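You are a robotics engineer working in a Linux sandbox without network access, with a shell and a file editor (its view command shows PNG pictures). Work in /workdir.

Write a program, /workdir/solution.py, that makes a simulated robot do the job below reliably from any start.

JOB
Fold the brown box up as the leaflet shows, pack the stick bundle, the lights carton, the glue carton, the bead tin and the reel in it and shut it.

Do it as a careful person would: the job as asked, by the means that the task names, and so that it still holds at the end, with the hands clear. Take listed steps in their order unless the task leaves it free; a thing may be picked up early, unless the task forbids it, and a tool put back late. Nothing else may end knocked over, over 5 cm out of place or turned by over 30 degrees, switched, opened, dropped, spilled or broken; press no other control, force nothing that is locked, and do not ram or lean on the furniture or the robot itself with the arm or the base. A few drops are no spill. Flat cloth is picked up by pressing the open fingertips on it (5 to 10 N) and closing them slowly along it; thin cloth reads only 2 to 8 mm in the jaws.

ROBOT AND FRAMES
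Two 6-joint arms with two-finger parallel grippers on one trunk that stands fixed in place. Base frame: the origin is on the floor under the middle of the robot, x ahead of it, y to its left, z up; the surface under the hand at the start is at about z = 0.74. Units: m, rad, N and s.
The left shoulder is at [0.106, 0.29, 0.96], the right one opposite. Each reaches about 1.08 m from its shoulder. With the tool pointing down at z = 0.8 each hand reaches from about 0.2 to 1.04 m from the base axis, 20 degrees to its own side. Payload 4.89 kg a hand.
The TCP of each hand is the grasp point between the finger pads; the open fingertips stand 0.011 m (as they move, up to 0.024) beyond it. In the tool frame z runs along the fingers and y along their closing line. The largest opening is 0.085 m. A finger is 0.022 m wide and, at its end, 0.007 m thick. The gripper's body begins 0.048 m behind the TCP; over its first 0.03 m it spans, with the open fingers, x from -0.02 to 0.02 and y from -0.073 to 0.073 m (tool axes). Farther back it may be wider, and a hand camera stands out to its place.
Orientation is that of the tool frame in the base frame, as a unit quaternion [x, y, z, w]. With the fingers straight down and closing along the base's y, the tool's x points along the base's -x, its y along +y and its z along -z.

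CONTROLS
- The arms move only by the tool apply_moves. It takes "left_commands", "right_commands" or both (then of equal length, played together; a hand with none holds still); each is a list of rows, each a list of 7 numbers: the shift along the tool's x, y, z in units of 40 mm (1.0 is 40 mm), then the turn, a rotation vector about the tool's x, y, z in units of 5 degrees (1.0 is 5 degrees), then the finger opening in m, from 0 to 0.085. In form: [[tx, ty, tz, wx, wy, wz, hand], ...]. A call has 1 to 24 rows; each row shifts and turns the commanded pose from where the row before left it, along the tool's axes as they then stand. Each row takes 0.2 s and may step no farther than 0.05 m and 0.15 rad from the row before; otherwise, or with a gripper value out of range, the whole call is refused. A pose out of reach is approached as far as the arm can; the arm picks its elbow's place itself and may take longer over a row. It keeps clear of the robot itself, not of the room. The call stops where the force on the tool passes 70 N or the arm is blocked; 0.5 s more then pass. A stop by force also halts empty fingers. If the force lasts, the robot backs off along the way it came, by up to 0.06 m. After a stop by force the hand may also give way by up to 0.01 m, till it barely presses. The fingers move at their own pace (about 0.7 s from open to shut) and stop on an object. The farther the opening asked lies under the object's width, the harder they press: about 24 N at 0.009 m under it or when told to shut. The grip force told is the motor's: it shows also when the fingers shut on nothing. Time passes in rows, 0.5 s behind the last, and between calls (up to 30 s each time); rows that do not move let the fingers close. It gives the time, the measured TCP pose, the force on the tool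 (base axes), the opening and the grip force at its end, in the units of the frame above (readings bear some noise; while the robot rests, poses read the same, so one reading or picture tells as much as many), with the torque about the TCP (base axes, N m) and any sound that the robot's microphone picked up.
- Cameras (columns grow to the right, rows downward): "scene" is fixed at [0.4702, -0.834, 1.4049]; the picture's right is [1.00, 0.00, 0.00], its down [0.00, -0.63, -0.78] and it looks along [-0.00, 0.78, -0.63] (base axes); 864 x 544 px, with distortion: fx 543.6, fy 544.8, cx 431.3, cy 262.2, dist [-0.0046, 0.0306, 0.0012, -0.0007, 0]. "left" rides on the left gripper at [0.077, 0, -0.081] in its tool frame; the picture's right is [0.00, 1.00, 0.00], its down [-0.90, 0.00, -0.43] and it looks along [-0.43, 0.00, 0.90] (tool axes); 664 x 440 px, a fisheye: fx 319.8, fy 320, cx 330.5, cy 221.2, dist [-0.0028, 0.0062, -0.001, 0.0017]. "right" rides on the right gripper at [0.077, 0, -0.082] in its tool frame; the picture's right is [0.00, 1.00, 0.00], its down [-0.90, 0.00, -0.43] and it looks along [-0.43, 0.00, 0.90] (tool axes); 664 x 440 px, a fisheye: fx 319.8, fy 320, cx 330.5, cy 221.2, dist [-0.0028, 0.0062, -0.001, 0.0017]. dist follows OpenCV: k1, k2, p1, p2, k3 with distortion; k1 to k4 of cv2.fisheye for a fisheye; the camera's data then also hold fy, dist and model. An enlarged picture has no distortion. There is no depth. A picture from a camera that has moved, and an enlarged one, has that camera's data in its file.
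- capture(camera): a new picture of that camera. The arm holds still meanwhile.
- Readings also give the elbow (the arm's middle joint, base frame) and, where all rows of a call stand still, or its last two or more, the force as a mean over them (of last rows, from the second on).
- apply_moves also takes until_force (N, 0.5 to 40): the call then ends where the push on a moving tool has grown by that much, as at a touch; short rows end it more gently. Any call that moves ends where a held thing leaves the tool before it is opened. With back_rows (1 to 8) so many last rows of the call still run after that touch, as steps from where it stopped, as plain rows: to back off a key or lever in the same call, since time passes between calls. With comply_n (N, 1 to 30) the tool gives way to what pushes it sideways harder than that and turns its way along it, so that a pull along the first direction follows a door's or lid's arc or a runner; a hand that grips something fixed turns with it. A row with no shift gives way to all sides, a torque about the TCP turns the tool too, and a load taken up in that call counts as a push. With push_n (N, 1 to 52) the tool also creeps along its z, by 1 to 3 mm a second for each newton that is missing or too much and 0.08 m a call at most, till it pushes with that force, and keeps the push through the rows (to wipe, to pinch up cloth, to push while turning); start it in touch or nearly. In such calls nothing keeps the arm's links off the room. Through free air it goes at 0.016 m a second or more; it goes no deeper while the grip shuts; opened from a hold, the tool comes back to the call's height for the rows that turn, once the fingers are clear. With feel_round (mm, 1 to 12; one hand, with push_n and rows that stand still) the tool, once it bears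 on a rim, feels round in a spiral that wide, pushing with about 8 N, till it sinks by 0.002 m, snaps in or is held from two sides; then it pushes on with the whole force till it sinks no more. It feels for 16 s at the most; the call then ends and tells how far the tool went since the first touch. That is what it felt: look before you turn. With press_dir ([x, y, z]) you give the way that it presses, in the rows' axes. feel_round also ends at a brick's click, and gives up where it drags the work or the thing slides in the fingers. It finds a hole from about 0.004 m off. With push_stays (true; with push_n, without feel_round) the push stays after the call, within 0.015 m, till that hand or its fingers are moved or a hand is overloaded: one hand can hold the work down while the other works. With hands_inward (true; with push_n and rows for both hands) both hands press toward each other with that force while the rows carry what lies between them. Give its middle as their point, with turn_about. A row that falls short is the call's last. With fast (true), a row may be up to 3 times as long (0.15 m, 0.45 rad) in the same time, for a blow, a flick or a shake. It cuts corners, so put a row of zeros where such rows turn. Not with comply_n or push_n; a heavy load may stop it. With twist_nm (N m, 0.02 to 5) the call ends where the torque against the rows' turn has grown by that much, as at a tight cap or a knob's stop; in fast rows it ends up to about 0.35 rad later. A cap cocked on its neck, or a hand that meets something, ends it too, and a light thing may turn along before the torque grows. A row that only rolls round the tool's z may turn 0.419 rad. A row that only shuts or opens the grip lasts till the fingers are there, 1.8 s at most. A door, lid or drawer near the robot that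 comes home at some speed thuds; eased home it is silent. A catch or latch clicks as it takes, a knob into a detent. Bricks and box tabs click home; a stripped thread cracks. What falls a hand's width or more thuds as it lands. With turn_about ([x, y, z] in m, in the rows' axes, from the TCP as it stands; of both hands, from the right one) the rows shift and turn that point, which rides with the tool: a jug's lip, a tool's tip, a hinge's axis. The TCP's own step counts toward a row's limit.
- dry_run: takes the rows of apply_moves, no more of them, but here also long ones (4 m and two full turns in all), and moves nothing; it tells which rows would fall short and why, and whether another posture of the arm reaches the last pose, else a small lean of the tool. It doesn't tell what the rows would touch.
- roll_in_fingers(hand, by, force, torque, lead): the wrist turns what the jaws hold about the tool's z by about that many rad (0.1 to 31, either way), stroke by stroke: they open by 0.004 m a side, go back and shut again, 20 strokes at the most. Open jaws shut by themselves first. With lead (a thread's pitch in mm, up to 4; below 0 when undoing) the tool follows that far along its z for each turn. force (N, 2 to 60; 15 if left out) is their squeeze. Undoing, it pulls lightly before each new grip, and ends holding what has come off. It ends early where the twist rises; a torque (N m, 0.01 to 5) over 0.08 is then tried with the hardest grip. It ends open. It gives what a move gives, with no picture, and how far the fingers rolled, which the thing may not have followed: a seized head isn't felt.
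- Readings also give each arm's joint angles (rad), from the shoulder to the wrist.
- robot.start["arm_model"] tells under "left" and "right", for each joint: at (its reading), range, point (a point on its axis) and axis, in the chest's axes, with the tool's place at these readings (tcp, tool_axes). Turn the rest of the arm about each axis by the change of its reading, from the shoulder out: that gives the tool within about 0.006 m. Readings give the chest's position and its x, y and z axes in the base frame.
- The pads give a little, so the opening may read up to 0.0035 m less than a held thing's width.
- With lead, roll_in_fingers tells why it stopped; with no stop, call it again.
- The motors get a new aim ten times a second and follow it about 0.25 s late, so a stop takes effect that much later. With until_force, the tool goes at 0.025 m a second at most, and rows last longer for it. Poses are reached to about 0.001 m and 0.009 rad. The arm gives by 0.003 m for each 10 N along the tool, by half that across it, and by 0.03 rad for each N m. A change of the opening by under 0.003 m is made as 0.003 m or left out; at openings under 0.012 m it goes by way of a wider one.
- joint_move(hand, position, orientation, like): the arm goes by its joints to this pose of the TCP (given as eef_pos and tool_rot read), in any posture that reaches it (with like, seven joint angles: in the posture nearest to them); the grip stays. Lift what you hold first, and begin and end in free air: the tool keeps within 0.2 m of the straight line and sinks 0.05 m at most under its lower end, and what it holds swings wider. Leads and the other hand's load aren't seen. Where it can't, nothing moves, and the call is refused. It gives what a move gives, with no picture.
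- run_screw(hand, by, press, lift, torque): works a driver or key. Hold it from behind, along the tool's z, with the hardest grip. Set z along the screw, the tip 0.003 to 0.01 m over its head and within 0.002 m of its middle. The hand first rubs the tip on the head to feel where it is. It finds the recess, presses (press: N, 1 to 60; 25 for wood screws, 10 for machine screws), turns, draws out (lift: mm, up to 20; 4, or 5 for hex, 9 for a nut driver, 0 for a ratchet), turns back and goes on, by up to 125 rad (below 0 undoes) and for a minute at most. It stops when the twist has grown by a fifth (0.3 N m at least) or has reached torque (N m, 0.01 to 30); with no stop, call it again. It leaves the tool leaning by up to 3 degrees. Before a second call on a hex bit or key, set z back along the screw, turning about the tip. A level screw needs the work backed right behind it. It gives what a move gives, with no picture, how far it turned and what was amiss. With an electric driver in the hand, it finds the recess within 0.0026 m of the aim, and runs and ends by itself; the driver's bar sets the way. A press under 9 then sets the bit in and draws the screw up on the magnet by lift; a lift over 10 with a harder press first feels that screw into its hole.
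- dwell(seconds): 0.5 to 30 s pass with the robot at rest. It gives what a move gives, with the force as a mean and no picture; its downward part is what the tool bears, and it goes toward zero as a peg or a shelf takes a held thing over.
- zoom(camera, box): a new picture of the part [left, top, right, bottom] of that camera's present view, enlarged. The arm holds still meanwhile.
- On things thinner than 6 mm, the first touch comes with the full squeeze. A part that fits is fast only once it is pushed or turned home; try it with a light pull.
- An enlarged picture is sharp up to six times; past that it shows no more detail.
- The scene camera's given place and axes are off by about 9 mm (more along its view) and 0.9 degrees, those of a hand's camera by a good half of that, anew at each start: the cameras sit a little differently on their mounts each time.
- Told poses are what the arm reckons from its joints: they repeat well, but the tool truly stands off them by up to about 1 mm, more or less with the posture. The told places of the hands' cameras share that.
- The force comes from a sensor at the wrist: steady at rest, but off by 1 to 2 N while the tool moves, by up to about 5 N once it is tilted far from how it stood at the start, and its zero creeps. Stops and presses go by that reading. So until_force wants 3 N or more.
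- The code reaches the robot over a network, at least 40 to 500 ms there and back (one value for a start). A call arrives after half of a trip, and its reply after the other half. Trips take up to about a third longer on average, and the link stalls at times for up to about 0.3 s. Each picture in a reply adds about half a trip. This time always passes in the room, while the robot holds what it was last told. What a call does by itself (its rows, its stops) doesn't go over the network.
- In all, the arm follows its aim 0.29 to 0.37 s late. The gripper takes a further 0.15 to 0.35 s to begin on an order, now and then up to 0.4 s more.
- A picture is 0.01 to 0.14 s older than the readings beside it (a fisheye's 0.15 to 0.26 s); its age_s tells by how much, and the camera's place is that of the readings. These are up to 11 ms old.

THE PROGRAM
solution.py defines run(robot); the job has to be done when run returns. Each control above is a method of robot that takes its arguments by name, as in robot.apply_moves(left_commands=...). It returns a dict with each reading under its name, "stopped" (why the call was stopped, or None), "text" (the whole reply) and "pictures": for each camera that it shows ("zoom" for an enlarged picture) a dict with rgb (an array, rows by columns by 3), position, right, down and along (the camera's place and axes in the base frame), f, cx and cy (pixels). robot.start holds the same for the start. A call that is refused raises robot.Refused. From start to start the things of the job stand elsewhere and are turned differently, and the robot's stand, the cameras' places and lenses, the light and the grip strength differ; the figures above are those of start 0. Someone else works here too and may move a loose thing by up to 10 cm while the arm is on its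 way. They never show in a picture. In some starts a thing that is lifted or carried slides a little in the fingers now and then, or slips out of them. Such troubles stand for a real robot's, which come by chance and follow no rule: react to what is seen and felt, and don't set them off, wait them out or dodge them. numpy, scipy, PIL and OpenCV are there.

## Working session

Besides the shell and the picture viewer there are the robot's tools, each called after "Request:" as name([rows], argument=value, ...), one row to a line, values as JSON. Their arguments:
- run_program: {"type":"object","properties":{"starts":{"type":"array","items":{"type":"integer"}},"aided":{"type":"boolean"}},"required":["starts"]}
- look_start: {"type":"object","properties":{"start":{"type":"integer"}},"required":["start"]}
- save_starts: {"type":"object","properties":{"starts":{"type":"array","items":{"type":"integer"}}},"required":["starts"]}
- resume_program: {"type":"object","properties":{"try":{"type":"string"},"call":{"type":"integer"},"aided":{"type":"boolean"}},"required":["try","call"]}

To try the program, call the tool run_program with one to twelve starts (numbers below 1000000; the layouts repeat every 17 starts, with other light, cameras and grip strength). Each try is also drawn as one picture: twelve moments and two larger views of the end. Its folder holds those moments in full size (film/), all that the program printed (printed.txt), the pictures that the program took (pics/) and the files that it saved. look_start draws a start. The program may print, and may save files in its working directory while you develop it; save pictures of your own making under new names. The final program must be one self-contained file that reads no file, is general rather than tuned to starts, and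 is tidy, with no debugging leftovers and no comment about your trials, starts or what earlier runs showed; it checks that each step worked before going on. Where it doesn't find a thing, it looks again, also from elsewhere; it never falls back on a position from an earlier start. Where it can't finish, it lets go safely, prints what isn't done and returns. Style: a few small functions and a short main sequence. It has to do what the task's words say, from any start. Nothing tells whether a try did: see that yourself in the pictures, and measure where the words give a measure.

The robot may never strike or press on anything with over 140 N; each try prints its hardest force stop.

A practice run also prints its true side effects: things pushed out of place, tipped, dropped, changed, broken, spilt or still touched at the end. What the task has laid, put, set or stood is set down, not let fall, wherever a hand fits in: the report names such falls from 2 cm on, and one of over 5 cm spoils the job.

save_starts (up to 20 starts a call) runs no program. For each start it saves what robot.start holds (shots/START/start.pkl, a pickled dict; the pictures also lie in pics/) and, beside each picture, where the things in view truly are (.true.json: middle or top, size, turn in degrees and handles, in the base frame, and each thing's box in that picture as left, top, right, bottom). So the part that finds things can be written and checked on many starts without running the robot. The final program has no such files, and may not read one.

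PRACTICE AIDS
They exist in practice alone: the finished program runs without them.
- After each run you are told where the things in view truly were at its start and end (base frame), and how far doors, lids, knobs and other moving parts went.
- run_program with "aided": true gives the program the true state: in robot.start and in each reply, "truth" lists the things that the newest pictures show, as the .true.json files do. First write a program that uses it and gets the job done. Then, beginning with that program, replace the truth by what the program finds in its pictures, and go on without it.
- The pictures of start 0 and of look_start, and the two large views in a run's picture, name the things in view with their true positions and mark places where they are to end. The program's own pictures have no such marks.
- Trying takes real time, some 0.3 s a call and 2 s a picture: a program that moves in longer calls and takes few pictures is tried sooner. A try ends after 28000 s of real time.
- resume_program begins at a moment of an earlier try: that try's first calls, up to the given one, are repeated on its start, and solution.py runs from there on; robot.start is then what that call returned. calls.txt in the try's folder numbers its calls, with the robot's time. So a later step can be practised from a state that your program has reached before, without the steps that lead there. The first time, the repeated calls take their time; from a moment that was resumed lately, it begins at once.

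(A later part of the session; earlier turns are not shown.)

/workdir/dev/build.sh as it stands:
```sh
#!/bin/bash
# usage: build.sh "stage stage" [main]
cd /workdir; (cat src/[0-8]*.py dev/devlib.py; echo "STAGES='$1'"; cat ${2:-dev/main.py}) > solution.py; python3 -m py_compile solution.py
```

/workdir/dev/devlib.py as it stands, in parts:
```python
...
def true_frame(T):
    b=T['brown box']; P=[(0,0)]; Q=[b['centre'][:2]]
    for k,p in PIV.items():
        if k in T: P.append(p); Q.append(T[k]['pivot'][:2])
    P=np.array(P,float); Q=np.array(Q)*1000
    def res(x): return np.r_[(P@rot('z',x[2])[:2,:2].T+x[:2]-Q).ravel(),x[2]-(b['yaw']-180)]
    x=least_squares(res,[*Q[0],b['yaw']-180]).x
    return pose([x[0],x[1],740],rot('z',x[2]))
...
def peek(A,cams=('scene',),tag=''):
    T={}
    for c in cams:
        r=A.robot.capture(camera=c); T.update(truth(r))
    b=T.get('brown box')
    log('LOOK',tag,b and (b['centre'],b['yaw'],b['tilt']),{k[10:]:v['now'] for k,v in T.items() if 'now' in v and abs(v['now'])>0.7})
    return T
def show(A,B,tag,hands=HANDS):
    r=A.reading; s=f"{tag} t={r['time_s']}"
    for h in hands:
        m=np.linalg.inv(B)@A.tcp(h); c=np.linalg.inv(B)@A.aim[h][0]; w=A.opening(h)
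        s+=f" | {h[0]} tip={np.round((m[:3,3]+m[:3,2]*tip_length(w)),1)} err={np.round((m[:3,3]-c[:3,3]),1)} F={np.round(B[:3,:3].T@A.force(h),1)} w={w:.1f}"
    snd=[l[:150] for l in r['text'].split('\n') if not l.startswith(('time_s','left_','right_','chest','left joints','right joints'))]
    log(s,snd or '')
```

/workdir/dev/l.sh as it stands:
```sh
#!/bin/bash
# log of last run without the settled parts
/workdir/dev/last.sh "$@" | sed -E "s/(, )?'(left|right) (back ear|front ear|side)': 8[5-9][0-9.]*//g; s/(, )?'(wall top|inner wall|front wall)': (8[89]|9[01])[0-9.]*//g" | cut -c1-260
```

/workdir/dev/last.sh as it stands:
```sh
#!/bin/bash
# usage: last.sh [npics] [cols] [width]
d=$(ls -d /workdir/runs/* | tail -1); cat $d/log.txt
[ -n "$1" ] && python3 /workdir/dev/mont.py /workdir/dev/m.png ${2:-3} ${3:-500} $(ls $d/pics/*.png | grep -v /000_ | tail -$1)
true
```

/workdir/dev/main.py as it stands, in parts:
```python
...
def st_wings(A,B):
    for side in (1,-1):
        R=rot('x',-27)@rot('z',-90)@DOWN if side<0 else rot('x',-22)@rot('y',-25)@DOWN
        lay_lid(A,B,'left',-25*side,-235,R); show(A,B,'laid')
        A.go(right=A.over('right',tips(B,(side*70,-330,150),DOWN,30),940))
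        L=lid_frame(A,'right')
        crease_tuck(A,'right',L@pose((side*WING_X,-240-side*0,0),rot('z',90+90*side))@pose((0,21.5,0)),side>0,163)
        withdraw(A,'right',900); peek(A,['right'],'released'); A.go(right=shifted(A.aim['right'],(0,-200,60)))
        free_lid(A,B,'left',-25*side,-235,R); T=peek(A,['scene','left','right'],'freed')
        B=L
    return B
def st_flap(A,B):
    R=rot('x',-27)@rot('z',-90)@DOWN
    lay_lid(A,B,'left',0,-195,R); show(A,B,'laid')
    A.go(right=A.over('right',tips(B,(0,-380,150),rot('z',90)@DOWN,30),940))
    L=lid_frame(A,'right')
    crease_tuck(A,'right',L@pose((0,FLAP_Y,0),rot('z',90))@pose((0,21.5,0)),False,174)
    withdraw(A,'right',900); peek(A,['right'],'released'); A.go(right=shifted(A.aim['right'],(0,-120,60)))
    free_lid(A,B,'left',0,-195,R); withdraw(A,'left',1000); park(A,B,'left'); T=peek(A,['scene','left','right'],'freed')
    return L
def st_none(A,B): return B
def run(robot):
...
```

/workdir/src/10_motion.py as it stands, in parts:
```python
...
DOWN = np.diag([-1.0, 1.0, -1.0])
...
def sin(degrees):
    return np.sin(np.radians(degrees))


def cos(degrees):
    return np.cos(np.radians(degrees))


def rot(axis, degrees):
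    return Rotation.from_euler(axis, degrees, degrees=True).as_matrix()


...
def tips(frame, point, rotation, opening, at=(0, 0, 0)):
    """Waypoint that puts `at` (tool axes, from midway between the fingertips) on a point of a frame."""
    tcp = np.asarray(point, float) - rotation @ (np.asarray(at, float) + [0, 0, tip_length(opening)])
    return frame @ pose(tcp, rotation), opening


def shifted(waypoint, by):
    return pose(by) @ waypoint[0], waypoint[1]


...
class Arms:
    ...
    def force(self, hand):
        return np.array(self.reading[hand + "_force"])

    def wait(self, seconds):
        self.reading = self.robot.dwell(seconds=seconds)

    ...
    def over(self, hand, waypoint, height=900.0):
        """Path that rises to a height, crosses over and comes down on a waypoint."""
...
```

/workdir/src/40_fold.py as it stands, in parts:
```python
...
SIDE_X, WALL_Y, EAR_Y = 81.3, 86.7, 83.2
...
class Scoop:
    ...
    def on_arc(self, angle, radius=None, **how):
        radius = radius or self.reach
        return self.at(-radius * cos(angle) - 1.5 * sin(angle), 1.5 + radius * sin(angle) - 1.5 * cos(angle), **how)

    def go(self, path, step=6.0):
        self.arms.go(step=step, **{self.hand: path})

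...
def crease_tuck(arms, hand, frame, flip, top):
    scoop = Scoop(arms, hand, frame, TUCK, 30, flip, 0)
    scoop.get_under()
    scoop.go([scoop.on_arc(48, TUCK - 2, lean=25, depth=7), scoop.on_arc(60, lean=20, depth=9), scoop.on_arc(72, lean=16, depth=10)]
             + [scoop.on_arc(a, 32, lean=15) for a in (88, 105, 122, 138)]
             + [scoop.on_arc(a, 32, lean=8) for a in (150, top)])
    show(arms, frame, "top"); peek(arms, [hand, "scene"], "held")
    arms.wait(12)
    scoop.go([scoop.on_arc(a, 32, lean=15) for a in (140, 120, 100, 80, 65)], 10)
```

Request:
resume_program(try="020_start10", call=180, aided=true)

```text
start 10: the program ran to its end; ended at 555 s after 79 calls; force stops 0; side effects: none; picture: runs/026_start10/film.png
truly, at the start (base frame, m): brown box middle [0.464, -0.13, 0.741], turned 179.0 degrees; stick bundle middle [0.568, 0.344, 0.754], turned -45.0 degrees; brown box inside top [0.464, -0.132, 0.743], turned 179.0 degrees; lights carton middle [0.517, 0.293, 0.754], turned -45.0 degrees; glue carton middle [0.471, 0.246, 0.753], turned -45.0 degrees; bead tin middle [0.394, 0.228, 0.753], turned -45.0 degrees; reel middle [0.454, 0.169, 0.754], turned -45.0 degrees; brown box left side middle [0.571, -0.131, 0.741], turned to -0.0 degrees (shut 90.0, open 0.0); brown box left back ear middle [0.57, -0.243, 0.741], turned to 0.0 degrees (shut 90.0, open 0.0); brown box left front ear middle [0.572, -0.019, 0.741], turned to -0.0 degrees (shut 90.0, open 0.0); brown box back wall middle [0.463, -0.242, 0.741], turned to -0.0 degrees (shut 90.0, open 0.0); brown box leaflet middle [0.779, -0.181, 0.873], turned -104.0 degrees; brown box front wall middle [0.465, -0.018, 0.741], turned to -0.0 degrees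 (shut 90.0, open 0.0); brown box wall top middle [0.465, 0.011, 0.741], turned to -0.0 degrees (shut 90.0, open 0.0); brown box right side middle [0.356, -0.129, 0.741], turned to -0.0 degrees (shut 90.0, open 0.0); brown box inner wall middle [0.465, 0.04, 0.741], turned to -0.0 degrees (shut 90.0, open 0.0)
truly, at the end (base frame, m): brown box middle [0.469, -0.133, 0.741], turned -179.0 degrees; stick bundle middle [0.568, 0.344, 0.754], turned -45.0 degrees; brown box inside top [0.47, -0.135, 0.743], turned -179.0 degrees; lights carton middle [0.517, 0.293, 0.754], turned -45.0 degrees; glue carton middle [0.471, 0.246, 0.753], turned -45.0 degrees; bead tin middle [0.394, 0.228, 0.753], turned -45.0 degrees; reel middle [0.454, 0.169, 0.754], turned -45.0 degrees; brown box lid flap middle [0.472, -0.392, 0.862], turned to 103.4 degrees (shut 90.0, open 0.0); green picking tray middle [0.498, 0.273, 0.745], turned -45.0 degrees; brown box wall top middle [0.469, -0.05, 0.793], turned to 88.4 degrees (shut 90.0, open 0.0); brown box lid middle [0.472, -0.336, 0.807], turned to 0.2 degrees (shut 90.0, open 0.0); brown box front wall middle [0.469, -0.047, 0.767], turned to 89.4 degrees (shut 90.0, open 0.0); brown box inner wall middle [0.469, -0.054, 0.768], turned to 90.8 degrees (shut 90.0, open 0.0); brown box right lid wing middle [0.396, -0.33, 0.826], turned to 95.1 degrees (shut 90.0, open 0.0); brown box left lid wing middle [0.546, -0.328, 0.826], turned to 96.1 degrees (shut 90.0, open 0.0); brown box right side middle [0.388, -0.134, 0.767], turned to 89.2 degrees (shut 90.0, open 0.0)
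truly, parts that move: brown box left side turns from 90 (shut) to 0 (open) degrees: -0 at the start, -0 to 89.4 on the way, 89.2 at the end; brown box left back ear turns from 90 (shut) to 0 (open) degrees: 0 at the start, 0 to 86.9 on the way, 86.2 at the end; brown box left front ear turns from 90 (shut) to 0 (open) degrees: -0 at the start, -0 to 89.6 on the way, 89.6 at the end; brown box back wall turns from 90 (shut) to 0 (open) degrees: -0 at the start, -0 to 40.5 on the way, 29.3 at the end; brown box front wall turns from 90 (shut) to 0 (open) degrees: -0 at the start, -0 to 89.4 on the way, 89.4 at the end; brown box wall top turns from 90 (shut) to 0 (open) degrees: -0 at the start, -0 to 88.6 on the way, 88.4 at the end; brown box right side turns from 90 (shut) to 0 (open) degrees: -0 at the start, -0 to 89.4 on the way, 89.2 at the end; brown box inner wall turns from 90 (shut) to 0 (open) degrees: -0 at the start, -0 to 90.8 on the way, 90.8 at the end
```

```bash
cd /workdir && dev/l.sh 12 4 450 | grep -v "^lid \|^left lid\|^right lid"
```

```text
LOOK  ([0.468, -0.131, 0.741], -179.0, 0) {'lid flap': 1.4, 'lid': 3.0, 'back wall': 40.5}
===== wings t 397.0
laid t=407.4 | l tip=[ -26.2 -233.7    7. ] err=[-1.2  1.6 15.9] F=[-3.3 12.  29. ] w=0.0 | r tip=[   2.4 -329.5  238.7] err=[-0.5  0.5  0.5] F=[ 0.1  1.4 -0.9] w=29.9 
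LOOK lid ([0.468, -0.143, 0.784], -179.0, 29) {'lid flap': 1.4, 'back wall': 29.0}
lidframe [ 467.31 -132.22    0.7 ]
edge t=417.2 | r tip=[-56.4 -20.1   0.7] err=[-4.7  0.6  1.5] F=[-15.1  -0.9  -0.1] w=29.9 
under t=418.7 | r tip=[-56.2 -21.1   5.6] err=[-5.4  1.1  1.4] F=[-16.1  -0.1  -1. ] w=29.9 
lifted t=420.2 | r tip=[-51.6 -22.8  16.2] err=[-2.9  0.8  0.8] F=[-8.3 -0.7 -1.2] w=29.9 
LOOK lifted ([0.468, -0.143, 0.783], -180.0, 29) {'left lid wing': 30.6, 'lid flap': 1.4, 'back wall': 28.8}
top t=425.1 | l tip=[101.3 -27.6   7. ] err=[ 1.4 -0.7 15.8] F=[ 2.4 -7.6 28.4] w=0.0 | r tip=[ 17.1 -20.7  13.6] err=[-0.5  0.7  1.3] F=[-1.6  0.2  4.1] w=30.2 
LOOK held ([0.468, -0.143, 0.783], -179.0, 29) {'left lid wing': 159.8, 'lid flap': 1.4, 'back wall': 28.6}
LOOK released ([0.468, -0.143, 0.783], -179.0, 29) {'lid flap': 1.4, 'left lid wing': 96.2, 'back wall': 28.5}
LOOK freed ([0.468, -0.132, 0.741], -179.0, 0) {, 'back wall': 28.7, 'left lid wing': 96.2, 'lid flap': 1.4}
laid t=460.5 | l tip=[  23.7 -233.5    7.1] err=[-1.2  1.6 16. ] F=[-7.  10.7 30.1] w=0.0 | r tip=[ 100.3 -440.5  196.2] err=[-0.3 -0.5 -0.1] F=[0.  0.7 0.1] w=29.9 
LOOK lid ([0.468, -0.143, 0.783], -179.0, 29) {'left lid wing': 96.2, 'lid flap': 1.3, 'back wall': 28.6}
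lidframe [ 467.31 -132.22    0.7 ]
edge t=468.2 | r tip=[-55.7 -21.6   0.1] err=[-4.2 -0.9  0.9] F=[-11.9  -0.6   6.1] w=29.9 
under t=469.8 | r tip=[-54.9 -23.2   3.8] err=[-4.  -1.  -0.5] F=[-13.   -2.1  -1.1] w=30.2 
lifted t=471.4 | r tip=[-50.9 -24.6  14.7] err=[-2.2 -0.9 -0.7] F=[-8.5 -0.9 -1. ] w=29.9 
LOOK lifted ([0.469, -0.144, 0.783], -179.0, 29) {'right lid wing': 26.8, 'left lid wing': 96.2, 'lid flap': 1.3, 'back wall': 28.6}
top t=476.2 | l tip=[100.7 -15.5   7.2] err=[-0.   1.2 16.1] F=[-2.4  5.6 28.6] w=0.0 | r tip=[ 17.9 -22.5  13.9] err=[ 0.2 -0.9  1.6] F=[-0.  -0.7  4.3] w=30.2 
LOOK held ([0.469, -0.144, 0.783], -179.0, 29) {'right lid wing': 158.5, 'left lid wing': 96.2, 'lid flap': 1.3, 'back wall': 28.6}
LOOK released ([0.469, -0.144, 0.783], -179.0, 29) {'left lid wing': 96.1, 'right lid wing': 95.2, 'lid flap': 1.3, 'back wall': 28.6}
LOOK freed ([0.469, -0.133, 0.741], -179.0, 0) {'left lid wing': 96.1, 'back wall': 28.7, 'right lid wing': 95.2, 'lid flap': 1.3}
===== flap t 500.6
laid t=508.5 | l tip=[  -1.3 -194.3    7.3] err=[-1.2  0.8 16.2] F=[-5.8  8.1 30.9] w=0.0 | r tip=[-106.2 -440.7  196.3] err=[-0.7 -0.6  0. ] F=[0.5 0.8 0. ] w=29.9 
LOOK lid ([0.469, -0.144, 0.783], -179.0, 29) {'back wall': 28.7, 'right lid wing': 95.2, 'left lid wing': 96.1, 'lid flap': 1.3}
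lidframe [ 470.15 -133.2     0.35]
edge t=517.1 | r tip=[-55.5 -21.1   0.1] err=[-4.  -0.4  0.9] F=[-11.5   0.1   3.6] w=30.2 
under t=518.6 | r tip=[-55.  -22.5   3.7] err=[-4.2 -0.3 -0.5] F=[-12.8  -0.4  -0.7] w=29.9 
lifted t=520.1 | r tip=[-50.7 -23.8  14.6] err=[-2.  -0.1 -0.8] F=[-4.7 -2.7 -0.9] w=30.2 
LOOK lifted ([0.469, -0.145, 0.783], -179.0, 29) {'lid flap': 29.9, 'back wall': 28.7, 'right lid wing': 95.2, 'left lid wing': 96.1}
top t=525.1 | l tip=[107.3 -19.    7.2] err=[ 0.6  0.9 16.1] F=[ 7.   4.9 30.8] w=0.0 | r tip=[ 18.5 -21.5   6.9] err=[-0.7 -0.   0.5] F=[-1.9 -1.3  3.9] w=30.2 
LOOK held ([0.469, -0.145, 0.783], -179.0, 29) {'lid flap': 172.0, 'back wall': 28.7, 'right lid wing': 95.1, 'left lid wing': 96.1}
LOOK released ([0.47, -0.145, 0.783], -179.0, 29) {'back wall': 28.7, 'right lid wing': 95.1, 'left lid wing': 96.1, 'lid flap': 103.4}
LOOK freed ([0.469, -0.133, 0.741], -179.0, 0) {'lid flap': 103.4, 'right lid wing': 95.1, 'left lid wing': 96.1}
LOOK  ([0.469, -0.133, 0.741], -179.0, 0) {'lid flap': 103.4, 'right lid wing': 95.1, 'left lid wing': 96.1}
```

```bash
cd /workdir
tail -5 runs/026_start10/calls.txt | cut -c1-200
python3 - <<'EOF'
s=open('src/40_fold.py').read()
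s+='''

def shut(arms, box):
    def at(y, z, lean, depth=0.0):
        return tips(box, (0, y, z), rot("x", lean) @ rot("z", 90) @ DOWN, 30, (-11, 0, -depth))

    def raised(angle, radius, lean, depth=0.0):
        return at(-WALL_Y - radius * cos(angle) - 1.5 * sin(angle), 1.5 + radius * sin(angle) - 1.5 * cos(angle), lean, depth)

    def lowered(angle, radius=140, sink=0.0):
        return at(-WALL_Y + radius * sin(angle) - 1.5 * cos(angle), 52.6 + radius * cos(angle) + 1.5 * sin(angle) - sink, 15)
    arms.go(left=arms.over("left", tips(box, (0, 83.3, 35), DOWN, 30)))
    arms.go(left=[(arms.aim["left"][0], 0.0)] * 2)
    arms.go(right=arms.over("right", raised(15, 250, 35, 10), 960))
    arms.go(step=15, right=[raised(a, 214, lean, 18) for a, lean in ((20, 35), (30, 35), (40, 32), (50, 27), (60, 22), (70, 18))]
            + [raised(a, 191, 15) for a in (80, 90)])
    show(arms, box, "upright"); peek(arms, ["scene", "left"], "upright")
    arms.go(step=15, right=[lowered(a) for a in (10, 20, 30)])
    show(arms, box, "30"); peek(arms, ["scene", "left"], "30")
    arms.go(left=[(arms.aim["left"][0], 30.0)] * 2)
    arms.go(step=15, left=[shifted(arms.aim["left"], (0, 0, 25)), tips(box, (0, 220, 140), rot("x", -20) @ rot("z", -90) @ DOWN, 30)])
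    for a in (45, 60, 70, 76, 82, 86, 90):
        arms.go(step=6, right=lowered(a))
        show(arms, box, f"{a}", ["right"]); peek(arms, ["left"], f"{a}")
    for sink in (3, 6, 9):
        arms.go(step=6, right=lowered(90, sink=sink))
        show(arms, box, f"sink {sink}", ["right"]); peek(arms, ["left"])
    arms.wait(3)
    for sink in (0, -5, -10, -20, -40, -80):
        arms.go(step=6, right=lowered(90, sink=sink))
        show(arms, box, f"sink {sink}", ["right"]); peek(arms, ["left"])
    arms.wait(10)
    peek(arms, ["left", "scene", "right"])
'''
open('src/40_fold.py','w').write(s)
s=open('dev/main.py').read()
s=s.replace("def st_none","def st_shut(A,B):\n    shut(A,B); return B\ndef st_none")
open('dev/main.py','w').write(s)
EOF
dev/build.sh "shut"
```

```text
255 553.9 s capture
256 554.0 s capture
257 554.1 s capture
258 554.2 s capture
259 555.3 s dwell
```

Request:
resume_program(try="026_start10", call=259, aided=true)

```text
start 10: the program crashed; ended at 587 s after 25 calls; force stops 1, the hardest at 82 N; side effects: kit box lid is still touched; kit box flap is still touched; picture: runs/027_start10/film.png
truly, at the start (base frame, m): brown box middle [0.464, -0.13, 0.741], turned 179.0 degrees; stick bundle middle [0.568, 0.344, 0.754], turned -45.0 degrees; brown box inside top [0.464, -0.132, 0.743], turned 179.0 degrees; lights carton middle [0.517, 0.293, 0.754], turned -45.0 degrees; glue carton middle [0.471, 0.246, 0.753], turned -45.0 degrees; bead tin middle [0.394, 0.228, 0.753], turned -45.0 degrees; reel middle [0.454, 0.169, 0.754], turned -45.0 degrees; brown box left side middle [0.571, -0.131, 0.741], turned to -0.0 degrees (shut 90.0, open 0.0); brown box left back ear middle [0.57, -0.243, 0.741],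 turned to 0.0 degrees (shut 90.0, open 0.0); brown box left front ear middle [0.572, -0.019, 0.741], turned to -0.0 degrees (shut 90.0, open 0.0); brown box back wall middle [0.463, -0.242, 0.741], turned to -0.0 degrees (shut 90.0, open 0.0); brown box leaflet middle [0.779, -0.181, 0.873], turned -104.0 degrees; brown box front wall middle [0.465, -0.018, 0.741], turned to -0.0 degrees (shut 90.0, open 0.0); brown box wall top middle [0.465, 0.011, 0.741], turned to -0.0 degrees (shut 90.0, open 0.0); brown box right side middle [0.356, -0.129, 0.741], turned to -0.0 degrees (shut 90.0, open 0.0); brown box inner wall middle [0.465, 0.04, 0.741], turned to -0.0 degrees (shut 90.0, open 0.0)
truly, at the end (base frame, m): brown box middle [0.47, 0.013, 0.741], turned -179.0 degrees; stick bundle middle [0.568, 0.346, 0.754], turned -45.0 degrees; brown box inside top [0.47, 0.012, 0.743], turned -179.0 degrees; lights carton middle [0.518, 0.295, 0.754], turned -45.0 degrees; glue carton middle [0.471, 0.248, 0.753], turned -45.0 degrees; bead tin middle [0.394, 0.23, 0.753], turned -45.0 degrees; reel middle [0.454, 0.171, 0.754], turned -45.0 degrees; brown box lid middle [0.471, -0.082, 0.873], turned to 9.5 degrees (shut 90.0, open 0.0); brown box left lid wing middle [0.545, -0.061, 0.877], turned to 96.1 degrees (shut 90.0, open 0.0); brown box right lid wing middle [0.395, -0.063, 0.877], turned to 95.1 degrees (shut 90.0, open 0.0); brown box lid flap middle [0.471, -0.065, 0.942], turned to 125.7 degrees (shut 90.0, open 0.0); brown box back wall middle [0.471, -0.077, 0.767], turned to 80.5 degrees (shut 90.0, open 0.0); brown box wall top middle [0.469, 0.097, 0.793], turned to 86.5 degrees (shut 90.0, open 0.0); brown box left back ear middle [0.524, -0.07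, 0.767], turned to 88.9 degrees (shut 90.0, open 0.0); brown box right back ear middle [0.417, -0.071, 0.767], turned to 88.9 degrees (shut 90.0, open 0.0); brown box inner wall middle [0.469, 0.093, 0.768], turned to 92.7 degrees (shut 90.0, open 0.0)
truly, parts that move: brown box left side turns from 90 (shut) to 0 (open) degrees: -0 at the start, -0 to 89.4 on the way, 89.2 at the end; brown box left back ear turns from 90 (shut) to 0 (open) degrees: 0 at the start, 0 to 89 on the way, 88.9 at the end; brown box left front ear turns from 90 (shut) to 0 (open) degrees: -0 at the start, -0 to -0 on the way, -0 at the end; brown box back wall turns from 90 (shut) to 0 (open) degrees: -0 at the start, -0 to 81.3 on the way, 80.5 at the end; brown box front wall turns from 90 (shut) to 0 (open) degrees: -0 at the start, -0 to 89.8 on the way, 89.4 at the end; brown box wall top turns from 90 (shut) to 0 (open) degrees: -0 at the start, -0 to 88.6 on the way, 86.5 at the end; brown box right side turns from 90 (shut) to 0 (open) degrees: -0 at the start, -0 to 89.4 on the way, 89.2 at the end; brown box inner wall turns from 90 (shut) to 0 (open) degrees: -0 at the start, -0 to 92.7 on the way, 92.7 at the end
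Traceback (most recent call last):
  File "solution.py", line 481, in run
    log('=====',st,'t',A.reading['time_s']); B=globals()['st_'+st](A,B)
                                               ~~~~~~~~~~~~~~~~~~~^^^^^
  File "solution.py", line 473, in st_shut
    shut(A,B); return B
    ~~~~^^^^^
  File "solution.py", line 376, in shut
    arms.go(step=6, right=lowered(a))
    ~~~~~~~^^^^^^^^^^^^^^^^^^^^^^^^^^
  File "solution.py", line 115, in go
    raise Failed("a move was stopped: " + why)
<run_path>.Failed: a move was stopped: stopped in row 2 (right hand): the force on the tool passed its limit at 82 N (the readings are from after the stop); the commanded pose is now the measured one
```

```bash
cd /workdir && dev/l.sh 12 4 450 | grep -v "^lid \|^left lid\|^right lid"
```

```text
LOOK  ([0.469, -0.133, 0.741], -179.0, 0) {'lid flap': 103.4, 'right lid wing': 95.1, 'left lid wing': 96.1}
===== shut t 555.3
upright t=569.3 | l tip=[-1.1 83.5 33.5] err=[-1.   0.2 -0.7] F=[-0.5  0.  -1.3] w=9.7 | r tip=[ -0.9 -98.2 191.2] err=[-1.   0.6  1.5] F=[ 0.4 -0.   0. ] w=29.9 
LOOK upright ([0.469, -0.134, 0.742], -180.0, 0) {, 'inner wall': 92.4, 'lid flap': 103.4, 'lid': 8.4, 'right lid wing': 95.1, 'left lid wing': 96.1}
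30 t=571.4 | l tip=[-1.  83.5 33.5] err=[-0.9  0.2 -0.7] F=[-0.1 -0.1 -1.4] w=9.7 | r tip=[ -0.4 -28.4 173.8] err=[-0.4  0.2  2. ] F=[-0.  -0.1  1.1] w=29.9 
LOOK 30 ([0.469, -0.133, 0.742], -180.0, 0) {, 'inner wall': 92.4, 'lid flap': 103.4, 'lid': 28.7, 'right lid wing': 95.1, 'left lid wing': 96.1}
45 t=578.8 | r tip=[ -0.7   1.1 151.8] err=[-0.7  0.4  2. ] F=[0.6 0.5 0.6] w=29.9 
LOOK 45 ([0.468, 0.008, 0.741], -180.0, 0) {'lid flap': 103.4, 'lid': 13.9, 'right lid wing': 95.1, 'wall top': 86.5, 'inner wall': 92.7, 'back wall': 65.4}
60 t=581.1 | r tip=[ -0.6  22.9 122.8] err=[-0.6 -0.4  1.7] F=[0.1 0.2 0.8] w=29.9 
LOOK 60 ([0.468, 0.011, 0.741], -180.0, 0) {'lid': 14.6, 'lid flap': 103.4, 'right lid wing': 95.1, 'wall top': 86.5, 'back wall': 70.5, 'inner wall': 92.7}
70 t=582.9 | r tip=[ -0.9  33.6 100.7] err=[-0.9 -0.2  1.6] F=[ 0.2 -0.   0.3] w=29.9 
LOOK 70 ([0.468, 0.011, 0.742], -180.0, 0) {'lid': 15.0, 'right lid wing': 95.1, 'left lid wing': 96.1, 'lid flap': 103.4, 'back wall': 75.3, 'wall top': 86.5, 'inner wall': 92.7}
76 t=584.3 | r tip=[ 0.5 36.8 98.2] err=[ 0.3 -1.6 13. ] F=[-5.7 -6.8 28.5] w=30.2 
LOOK 76 ([0.468, 0.012, 0.741], -180.0, 0) {'lid': 12.4, 'left lid wing': 96.1, 'right lid wing': 95.1, 'lid flap': 103.4, 'back wall': 78.1, 'wall top': 86.5, 'inner wall': 92.7}
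82 t=585.8 | r tip=[ 1.7 39.6 95.5] err=[ 1.4 -1.9 24.6] F=[-8.7 -9.3 56.2] w=31.0 
LOOK 82 ([0.469, 0.012, 0.741], -179.0, 0) {'lid': 8.5, 'left lid wing': 96.1, 'right lid wing': 95.1, 'lid flap': 128.9, 'back wall': 81.3, 'wall top': 86.5, 'inner wall': 92.7}
STOP stopped in row 2 (right hand): the force on the tool passed its limit at 82 N (the readings are from after the stop); the commanded pose is now the me
```

View /workdir/dev/m.png

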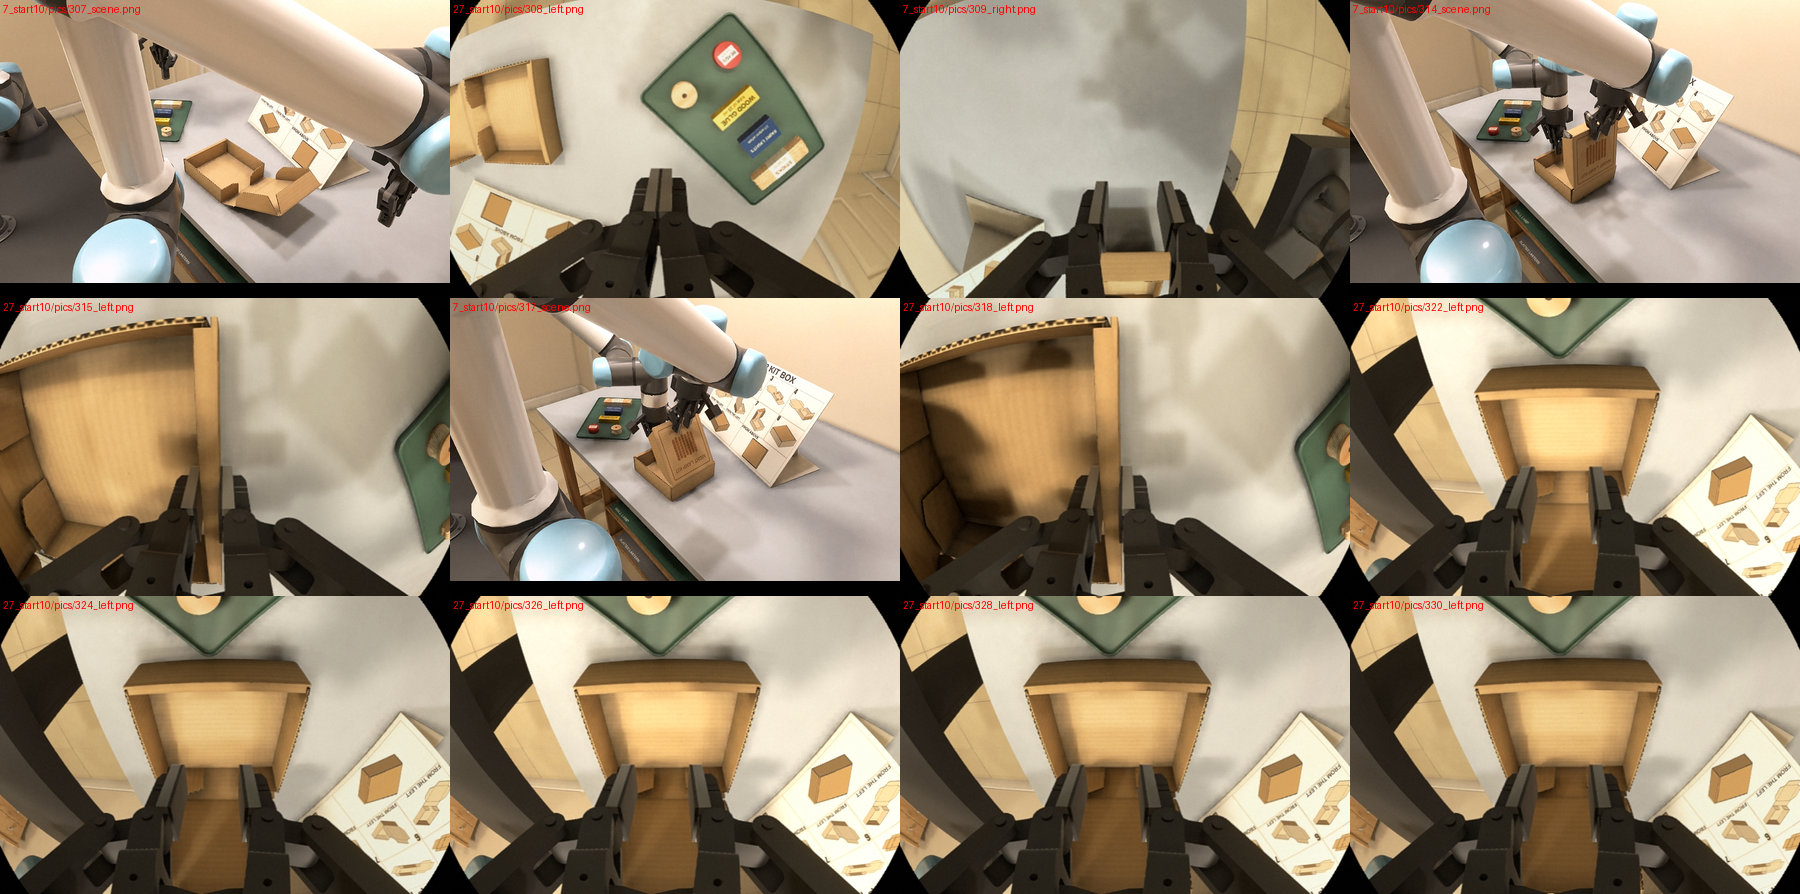

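```bash
cd /workdir && python3 - <<'EOF'
s=open('src/40_fold.py').read()
s=s.replace('''    arms.go(left=arms.over("left", tips(box, (0, 83.3, 35), DOWN, 30)))
    arms.go(left=[(arms.aim["left"][0], 0.0)] * 2)
''','''    brace = tips(box, (0, 88.2, 54), rot("x", -30) @ rot("z", -90) @ DOWN, 40, (-4, 0, 0))
    arms.go(left=arms.over("left", shifted(brace, (0, 0, 15))))
    arms.go(step=5, left=shifted(brace, (0, 0, -7)))
    show(arms, box, "brace"); peek(arms, ["left"])
''')
s=s.replace('''    arms.go(left=[(arms.aim["left"][0], 30.0)] * 2)
    arms.go(step=15, left=[shifted(arms.aim["left"], (0, 0, 25)), tips(box, (0, 220, 140), rot("x", -20) @ rot("z", -90) @ DOWN, 30)])
''','')
s=s.replace('''        show(arms, box, f"{a}", ["right"]); peek(arms, ["left"], f"{a}")
''','''        show(arms, box, f"{a}"); peek(arms, ["left", "scene"], f"{a}")
    arms.go(step=15, left=[shifted(brace, (0, 10, 25)), tips(box, (0, 220, 140), rot("x", -20) @ rot("z", -90) @ DOWN, 30)])
''')
open('src/40_fold.py','w').write(s)
EOF
dev/build.sh "shut"
```

```text
(no output)
```

Request:
resume_program(try="026_start10", call=259, aided=true)

```text
start 10: the program ran to its end; ended at 617 s after 60 calls; force stops 0; side effects: kit box lid is still touched; picture: runs/028_start10/film.png
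truly, at the start (base frame, m): brown box middle [0.464, -0.13, 0.741], turned 179.0 degrees; stick bundle middle [0.568, 0.344, 0.754], turned -45.0 degrees; brown box inside top [0.464, -0.132, 0.743], turned 179.0 degrees; lights carton middle [0.517, 0.293, 0.754], turned -45.0 degrees; glue carton middle [0.471, 0.246, 0.753], turned -45.0 degrees; bead tin middle [0.394, 0.228, 0.753], turned -45.0 degrees; reel middle [0.454, 0.169, 0.754], turned -45.0 degrees; brown box left side middle [0.571, -0.131, 0.741], turned to -0.0 degrees (shut 90.0, open 0.0); brown box left back ear middle [0.57, -0.243, 0.741], turned to 0.0 degrees (shut 90.0, open 0.0); brown box left front ear middle [0.572, -0.019, 0.741], turned to -0.0 degrees (shut 90.0, open 0.0); brown box back wall middle [0.463, -0.242, 0.741], turned to -0.0 degrees (shut 90.0, open 0.0); brown box leaflet middle [0.779, -0.181, 0.873], turned -104.0 degrees; brown box front wall middle [0.465, -0.018, 0.741], turned to -0.0 degrees (shut 90.0, open 0.0); brown box wall top middle [0.465, 0.011, 0.741], turned to -0.0 degrees (shut 90.0, open 0.0); brown box right side middle [0.356, -0.129, 0.741], turned to -0.0 degrees (shut 90.0, open 0.0); brown box inner wall middle [0.465, 0.04, 0.741], turned to -0.0 degrees (shut 90.0, open 0.0)
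truly, at the end (base frame, m): brown box middle [0.47, -0.133, 0.741], turned -180.0 degrees; stick bundle middle [0.568, 0.344, 0.754], turned -45.0 degrees; brown box inside top [0.47, -0.134, 0.743], turned -180.0 degrees; lights carton middle [0.517, 0.293, 0.754], turned -45.0 degrees; glue carton middle [0.471, 0.246, 0.753], turned -45.0 degrees; bead tin middle [0.394, 0.228, 0.753], turned -45.0 degrees; reel middle [0.454, 0.169, 0.754], turned -45.0 degrees; brown box lid flap middle [0.469, -0.077, 0.853], turned to 103.0 degrees (shut 90.0, open 0.0); brown box lid middle [0.47, -0.154, 0.833], turned to 66.4 degrees (shut 90.0, open 0.0); brown box wall top middle [0.469, -0.049, 0.793], turned to 88.3 degrees (shut 90.0, open 0.0); brown box right lid wing middle [0.395, -0.142, 0.817], turned to 95.0 degrees (shut 90.0, open 0.0); brown box left lid wing middle [0.545, -0.14, 0.817], turned to 96.0 degrees (shut 90.0, open 0.0); brown box inner wall middle [0.469, -0.053, 0.768], turned to 90.9 degrees (shut 90.0, open 0.0); brown box front wall middle [0.469, -0.046, 0.767], turned to 89.4 degrees (shut 90.0, open 0.0); brown box right side middle [0.388, -0.133, 0.767], turned to 89.5 degrees (shut 90.0, open 0.0); brown box left side middle [0.551, -0.132, 0.767], turned to 89.5 degrees (shut 90.0, open 0.0)
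truly, parts that move: brown box left side turns from 90 (shut) to 0 (open) degrees: -0 at the start, -0 to 89.5 on the way, 89.5 at the end; brown box left back ear turns from 90 (shut) to 0 (open) degrees: 0 at the start, 0 to 86.2 on the way, 86.2 at the end; brown box left front ear turns from 90 (shut) to 0 (open) degrees: -0 at the start, -0 to -0 on the way, -0 at the end; brown box back wall turns from 90 (shut) to 0 (open) degrees: -0 at the start, -0 to 90.5 on the way, 83.9 at the end; brown box front wall turns from 90 (shut) to 0 (open) degrees: -0 at the start, -0 to 89.7 on the way, 89.4 at the end; brown box wall top turns from 90 (shut) to 0 (open) degrees: -0 at the start, -0 to 88.4 on the way, 88.3 at the end; brown box right side turns from 90 (shut) to 0 (open) degrees: -0 at the start, -0 to 89.5 on the way, 89.5 at the end; brown box inner wall turns from 90 (shut) to 0 (open) degrees: -0 at the start, -0 to 90.9 on the way, 90.9 at the end
```

```bash
cd /workdir && dev/l.sh 16 4 450 | sed -E "s/(, )?'(left|right) lid wing': 9[56][0-9.]*//g"
```

```text
LOOK  ([0.469, -0.133, 0.741], -179.0, 0) {'lid flap': 103.4}
===== shut t 555.3
brace t=561.1 | l tip=[-0.3 91.3 50.3] err=[-0.3 -0.2  5.1] F=[-2.6  1.  13.5] w=40.7 | r tip=[  -0.3 -449.3  195. ] err=[-0.2  0.1  0.2] F=[0.1 0.7 0.2] w=29.9 
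LOOK  ([0.469, -0.133, 0.741], -179.0, 0) {, 'lid flap': 103.4, 'back wall': 29.3}
upright t=570.6 | l tip=[-0.1 91.6 50. ] err=[-0.1  0.1  4.8] F=[-2.   1.6 13. ] w=40.7 | r tip=[ -1.  -98.2 191.8] err=[-1.1  0.6  2.1] F=[ 0.6 -0.3 -0.1] w=29.9 
LOOK upright ([0.47, -0.134, 0.742], -179.0, 0) {, 'lid flap': 103.4, 'lid': 8.2, 'back wall': 83.8}
30 t=572.8 | l tip=[-0.1 91.6 50. ] err=[-0.1  0.1  4.8] F=[-1.8  1.6 12.2] w=40.7 | r tip=[ -0.5 -28.5 173.8] err=[-0.5  0.1  2. ] F=[ 1.1 -0.   0.8] w=29.9 
LOOK 30 ([0.47, -0.134, 0.742], -179.0, 0) {, 'lid flap': 103.4, 'lid': 28.7, 'back wall': 90.5}
45 t=575.1 | l tip=[-0.1 91.6 50. ] err=[-0.1  0.1  4.8] F=[-2.   1.4 12.4] w=40.7 | r tip=[ -0.8   0.3 152.3] err=[-0.8 -0.3  2.5] F=[ 0.8 -0.1  0.8] w=29.9 
LOOK 45 ([0.47, -0.134, 0.742], -179.0, 0) {, 'lid flap': 103.4, 'lid': 43.5}
60 t=577.5 | l tip=[-0.  91.6 50. ] err=[-0.   0.1  4.8] F=[-2.1  2.  12.9] w=40.7 | r tip=[ -1.1  23.5 123.2] err=[-1.1  0.3  2.1] F=[ 1.  -0.3  0.9] w=29.9 
LOOK 60 ([0.47, -0.134, 0.742], -179.0, 0) {, 'lid flap': 103.4, 'lid': 58.6}
70 t=579.4 | l tip=[-0.  91.6 50. ] err=[-0.   0.1  4.8] F=[-2.   1.8 13. ] w=40.7 | r tip=[ -0.6  34.2 101.4] err=[-0.6  0.5  2.3] F=[0.3 0.2 0.9] w=29.9 
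LOOK 70 ([0.47, -0.134, 0.741], -179.0, 0) {, 'lid flap': 103.4, 'lid': 68.6}
76 t=581.0 | l tip=[-0.  91.5 50. ] err=[-0.  -0.   4.8] F=[-2.1  1.6 12.5] w=40.7 | r tip=[-0.6 37.8 87.2] err=[-0.6 -0.4  2.1] F=[0.4 0.8 1.4] w=29.9 
LOOK 76 ([0.47, -0.134, 0.741], -179.0, 0) {, 'lid flap': 103.3, 'lid': 74.6}
82 t=582.5 | l tip=[-0.  91.5 50. ] err=[-0.  -0.   4.8] F=[-2.   1.6 12.6] w=40.7 | r tip=[-1.1 41.1 73.2] err=[-1.2 -0.   2.5] F=[0.5 0.4 1.2] w=29.9 
LOOK 82 ([0.47, -0.134, 0.741], -179.0, 0) {, 'lid flap': 103.2, 'lid': 81.6}
86 t=583.8 | l tip=[-0.  91.5 50. ] err=[-0.  -0.   4.8] F=[-1.9  1.3 12.5] w=40.7 | r tip=[-0.4 42.3 63.7] err=[-0.4  0.1  2.7] F=[0.4 1.4 1.1] w=29.9 
LOOK 86 ([0.47, -0.134, 0.741], -179.0, 0) {, 'lid flap': 103.1, 'lid': 86.2}
90 t=586.1 | l tip=[-0.  91.5 50. ] err=[-0.  -0.   4.8] F=[-1.5  1.3 12.6] w=40.7 | r tip=[-0.4 43.  53. ] err=[-0.4  0.3  1.7] F=[0.6 0.9 1.2] w=29.9 
LOOK 90 ([0.47, -0.134, 0.741], -179.0, 0) {, 'lid': 91.3, 'lid flap': 103.1, 'back wall': 90.5}
sink 3 t=590.4 | r tip=[-0.3 43.  50.9] err=[-0.3  0.3  2.6] F=[-0.1  0.9  3.7] w=29.9 
LOOK  ([0.47, -0.134, 0.741], -179.0, 0) {'lid': 92.4, 'lid flap': 103.1, 'back wall': 90.4}
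sink 6 t=591.4 | r tip=[-0.2 43.  50.6] err=[-0.2  0.3  5.3] F=[-1.4  1.  10.4] w=30.2 
LOOK  ([0.47, -0.134, 0.741], -179.0, 0) {'lid': 92.4, 'lid flap': 103.1, 'back wall': 90.4}
sink 9 t=592.4 | r tip=[-0.  43.2 50.4] err=[-0.   0.5  8. ] F=[-2.5  0.7 18.4] w=31.3 
LOOK  ([0.47, -0.134, 0.741], -179.0, 0) {'lid': 92.3, 'lid flap': 103.3, 'back wall': 90.4}
sink 0 t=597.3 | r tip=[ 0.1 43.1 52.5] err=[0.1 0.4 1.2] F=[-0.2  0.9  0.5] w=29.9 
LOOK  ([0.47, -0.134, 0.741], -179.0, 0) {'lid': 91.6, 'lid flap': 103.1, 'back wall': 90.4}
sink -5 t=598.3 | r tip=[-0.2 43.  57. ] err=[-0.2  0.3  0.7] F=[0.3 0.5 0.1] w=29.9 
LOOK  ([0.47, -0.134, 0.741], -179.0, 0) {'lid': 89.8, 'lid flap': 103.1, 'back wall': 90.1}
sink -10 t=599.3 | r tip=[-0.2 42.8 62.3] err=[-0.2  0.1  1. ] F=[-0.2  0.5 -0.2] w=29.9 
LOOK  ([0.47, -0.134, 0.741], -179.0, 0) {'lid': 87.8, 'lid flap': 103.1, 'back wall': 89.5}
sink -20 t=600.6 | r tip=[-0.2 43.  71.7] err=[-0.2  0.3  0.4] F=[ 0.   0.7 -0.2] w=29.9 
LOOK  ([0.47, -0.133, 0.741], -179.0, 0) {'lid flap': 103.1, 'lid': 85.6, 'back wall': 87.3}
sink -40 t=602.2 | r tip=[-0.2 42.6 91.9] err=[-0.2 -0.1  0.6] F=[ 0.2  0.7 -0.3] w=29.9 
LOOK  ([0.47, -0.133, 0.741], -180.0, 0) {'lid flap': 103.0, 'lid': 77.9, 'back wall': 86.1}
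sink -80 t=604.5 | r tip=[ -0.7  43.  132.4] err=[-0.7  0.3  1.1] F=[ 0.3  0.9 -0.3] w=29.9 
LOOK  ([0.47, -0.133, 0.741], -180.0, 0) {'lid flap': 103.0, 'lid': 66.4, 'back wall': 83.9}
LOOK  ([0.47, -0.133, 0.741], -180.0, 0) {'lid flap': 103.0, 'lid': 66.4, 'back wall': 83.9}
LOOK  ([0.47, -0.133, 0.741], -180.0, 0) {'lid flap': 103.0, 'lid': 66.4}
```

View /workdir/dev/m.png

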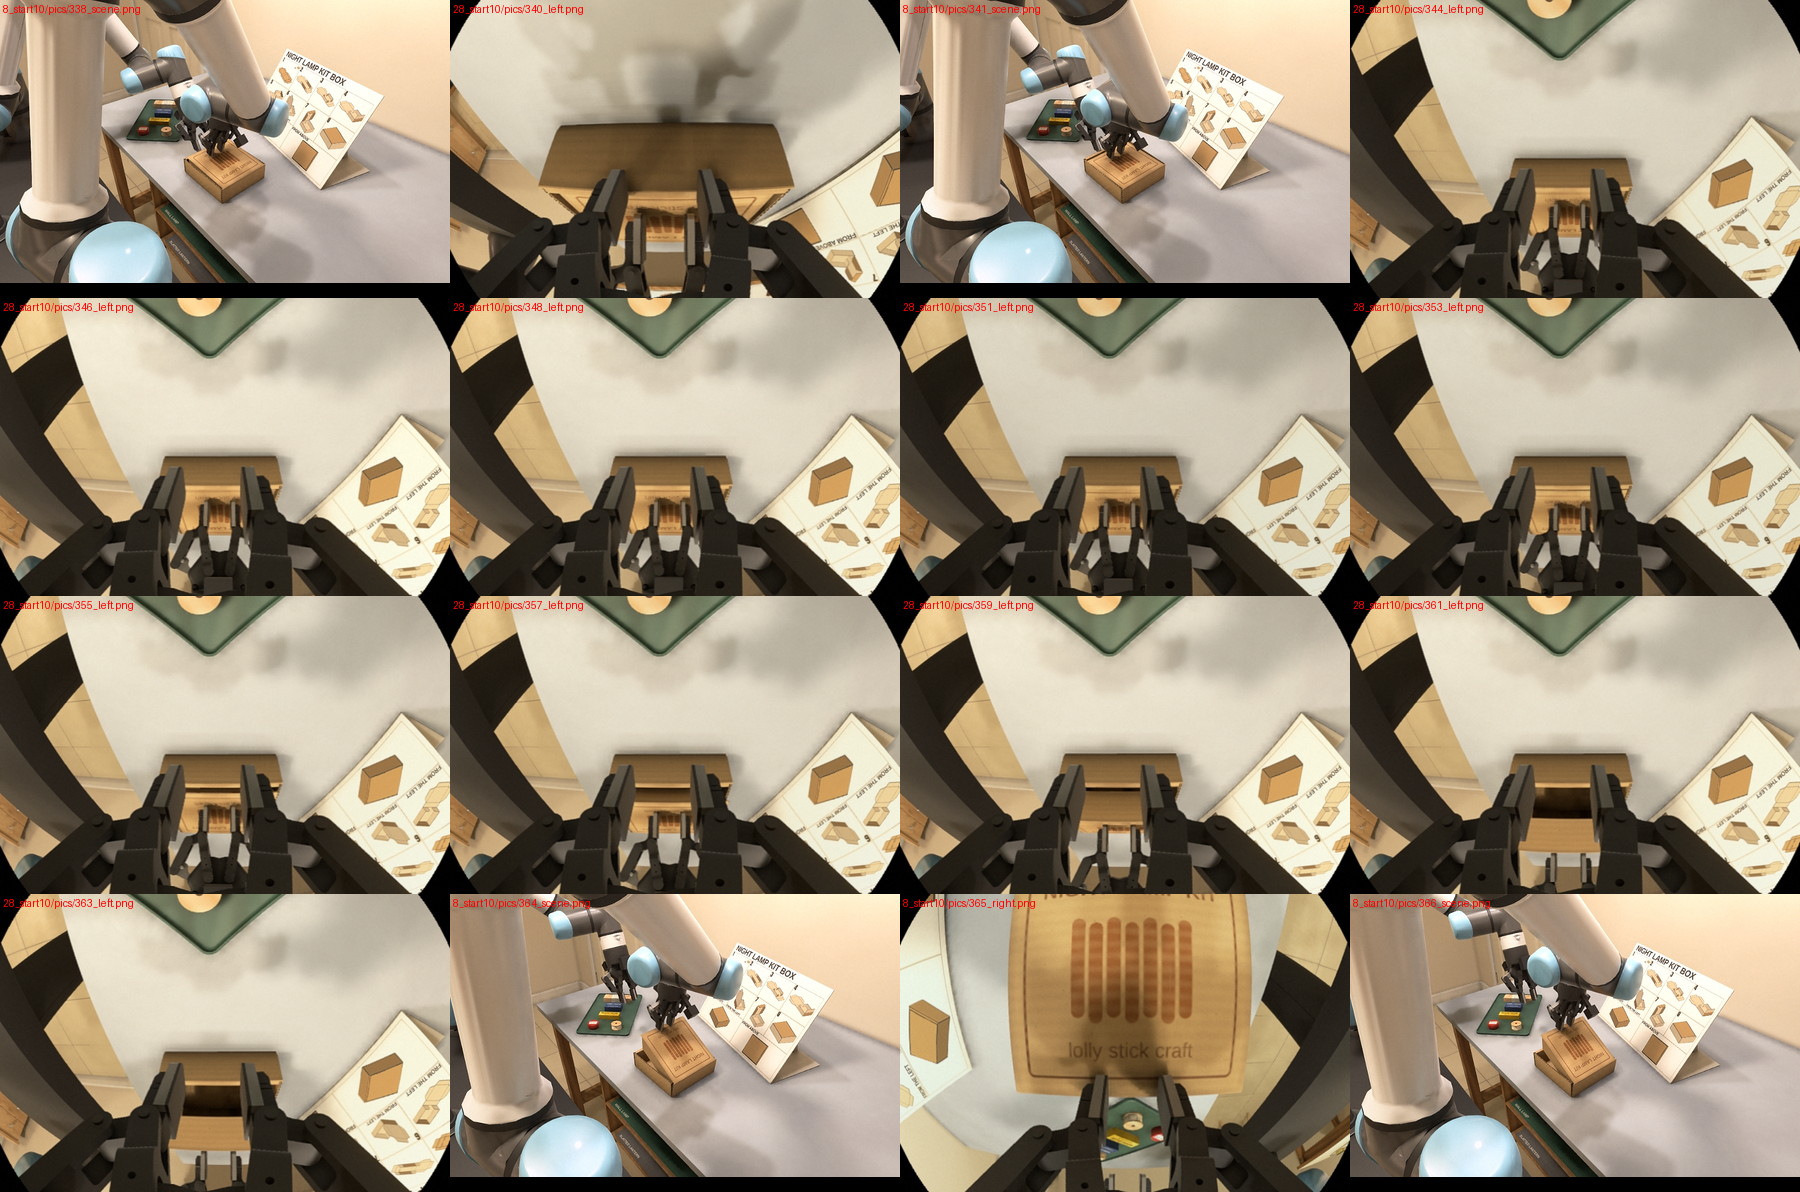

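```bash
cd /workdir
python3 - <<'EOF'
s=open('src/40_fold.py').read()
s=s.replace('''(88, 105, 122, 138)]
             + [scoop.on_arc(a, 32, lean=8) for a in (150, top)])''','''(*range(88, top, 16), top)])''')
s=s.replace("for a in (140, 120, 100, 80, 65)], 10)","for a in range(top - 20, int(0.6 * top) - 35, -15)], 10)")
s=s.replace("for a in (10, 20, 30)])","for a in (10, 20)])").replace("for a in (45, 60, 70, 76, 82, 86, 90):\n        arms.go(step=6, right=lowered(a))","for a in (30, 38, 45, 52, 60, 70, 76, 82, 86, 90):\n        if arms.force('right')[2] > 20: return\n        arms.go(step=6, right=lowered(a))")
s=s.replace('peek(arms, ["left", "scene"], f"{a}")','peek(arms, ["scene"], f"{a}")').replace('show(arms, box, f"{a}");','show(arms, box, f"{a}", ["right"]);')
s=s.replace("for sink in (0, -5, -10, -20, -40, -80):","for sink in (0, -10, -30, -80):").replace("for sink in (3, 6, 9):","for sink in (4, 10):")
open('src/40_fold.py','w').write(s)
s=open('dev/main.py').read()
s=s.replace("side>0,163)","side>0,122)").replace("False,174)","False,166)")
s=s.replace("    shut(A,B); return B","    B=true_frame(peek(A,['scene','left','right'])); shut(A,B); return B")
open('dev/main.py','w').write(s)
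EOF
dev/build.sh "wings flap shut"
```

```text
(no output)
```

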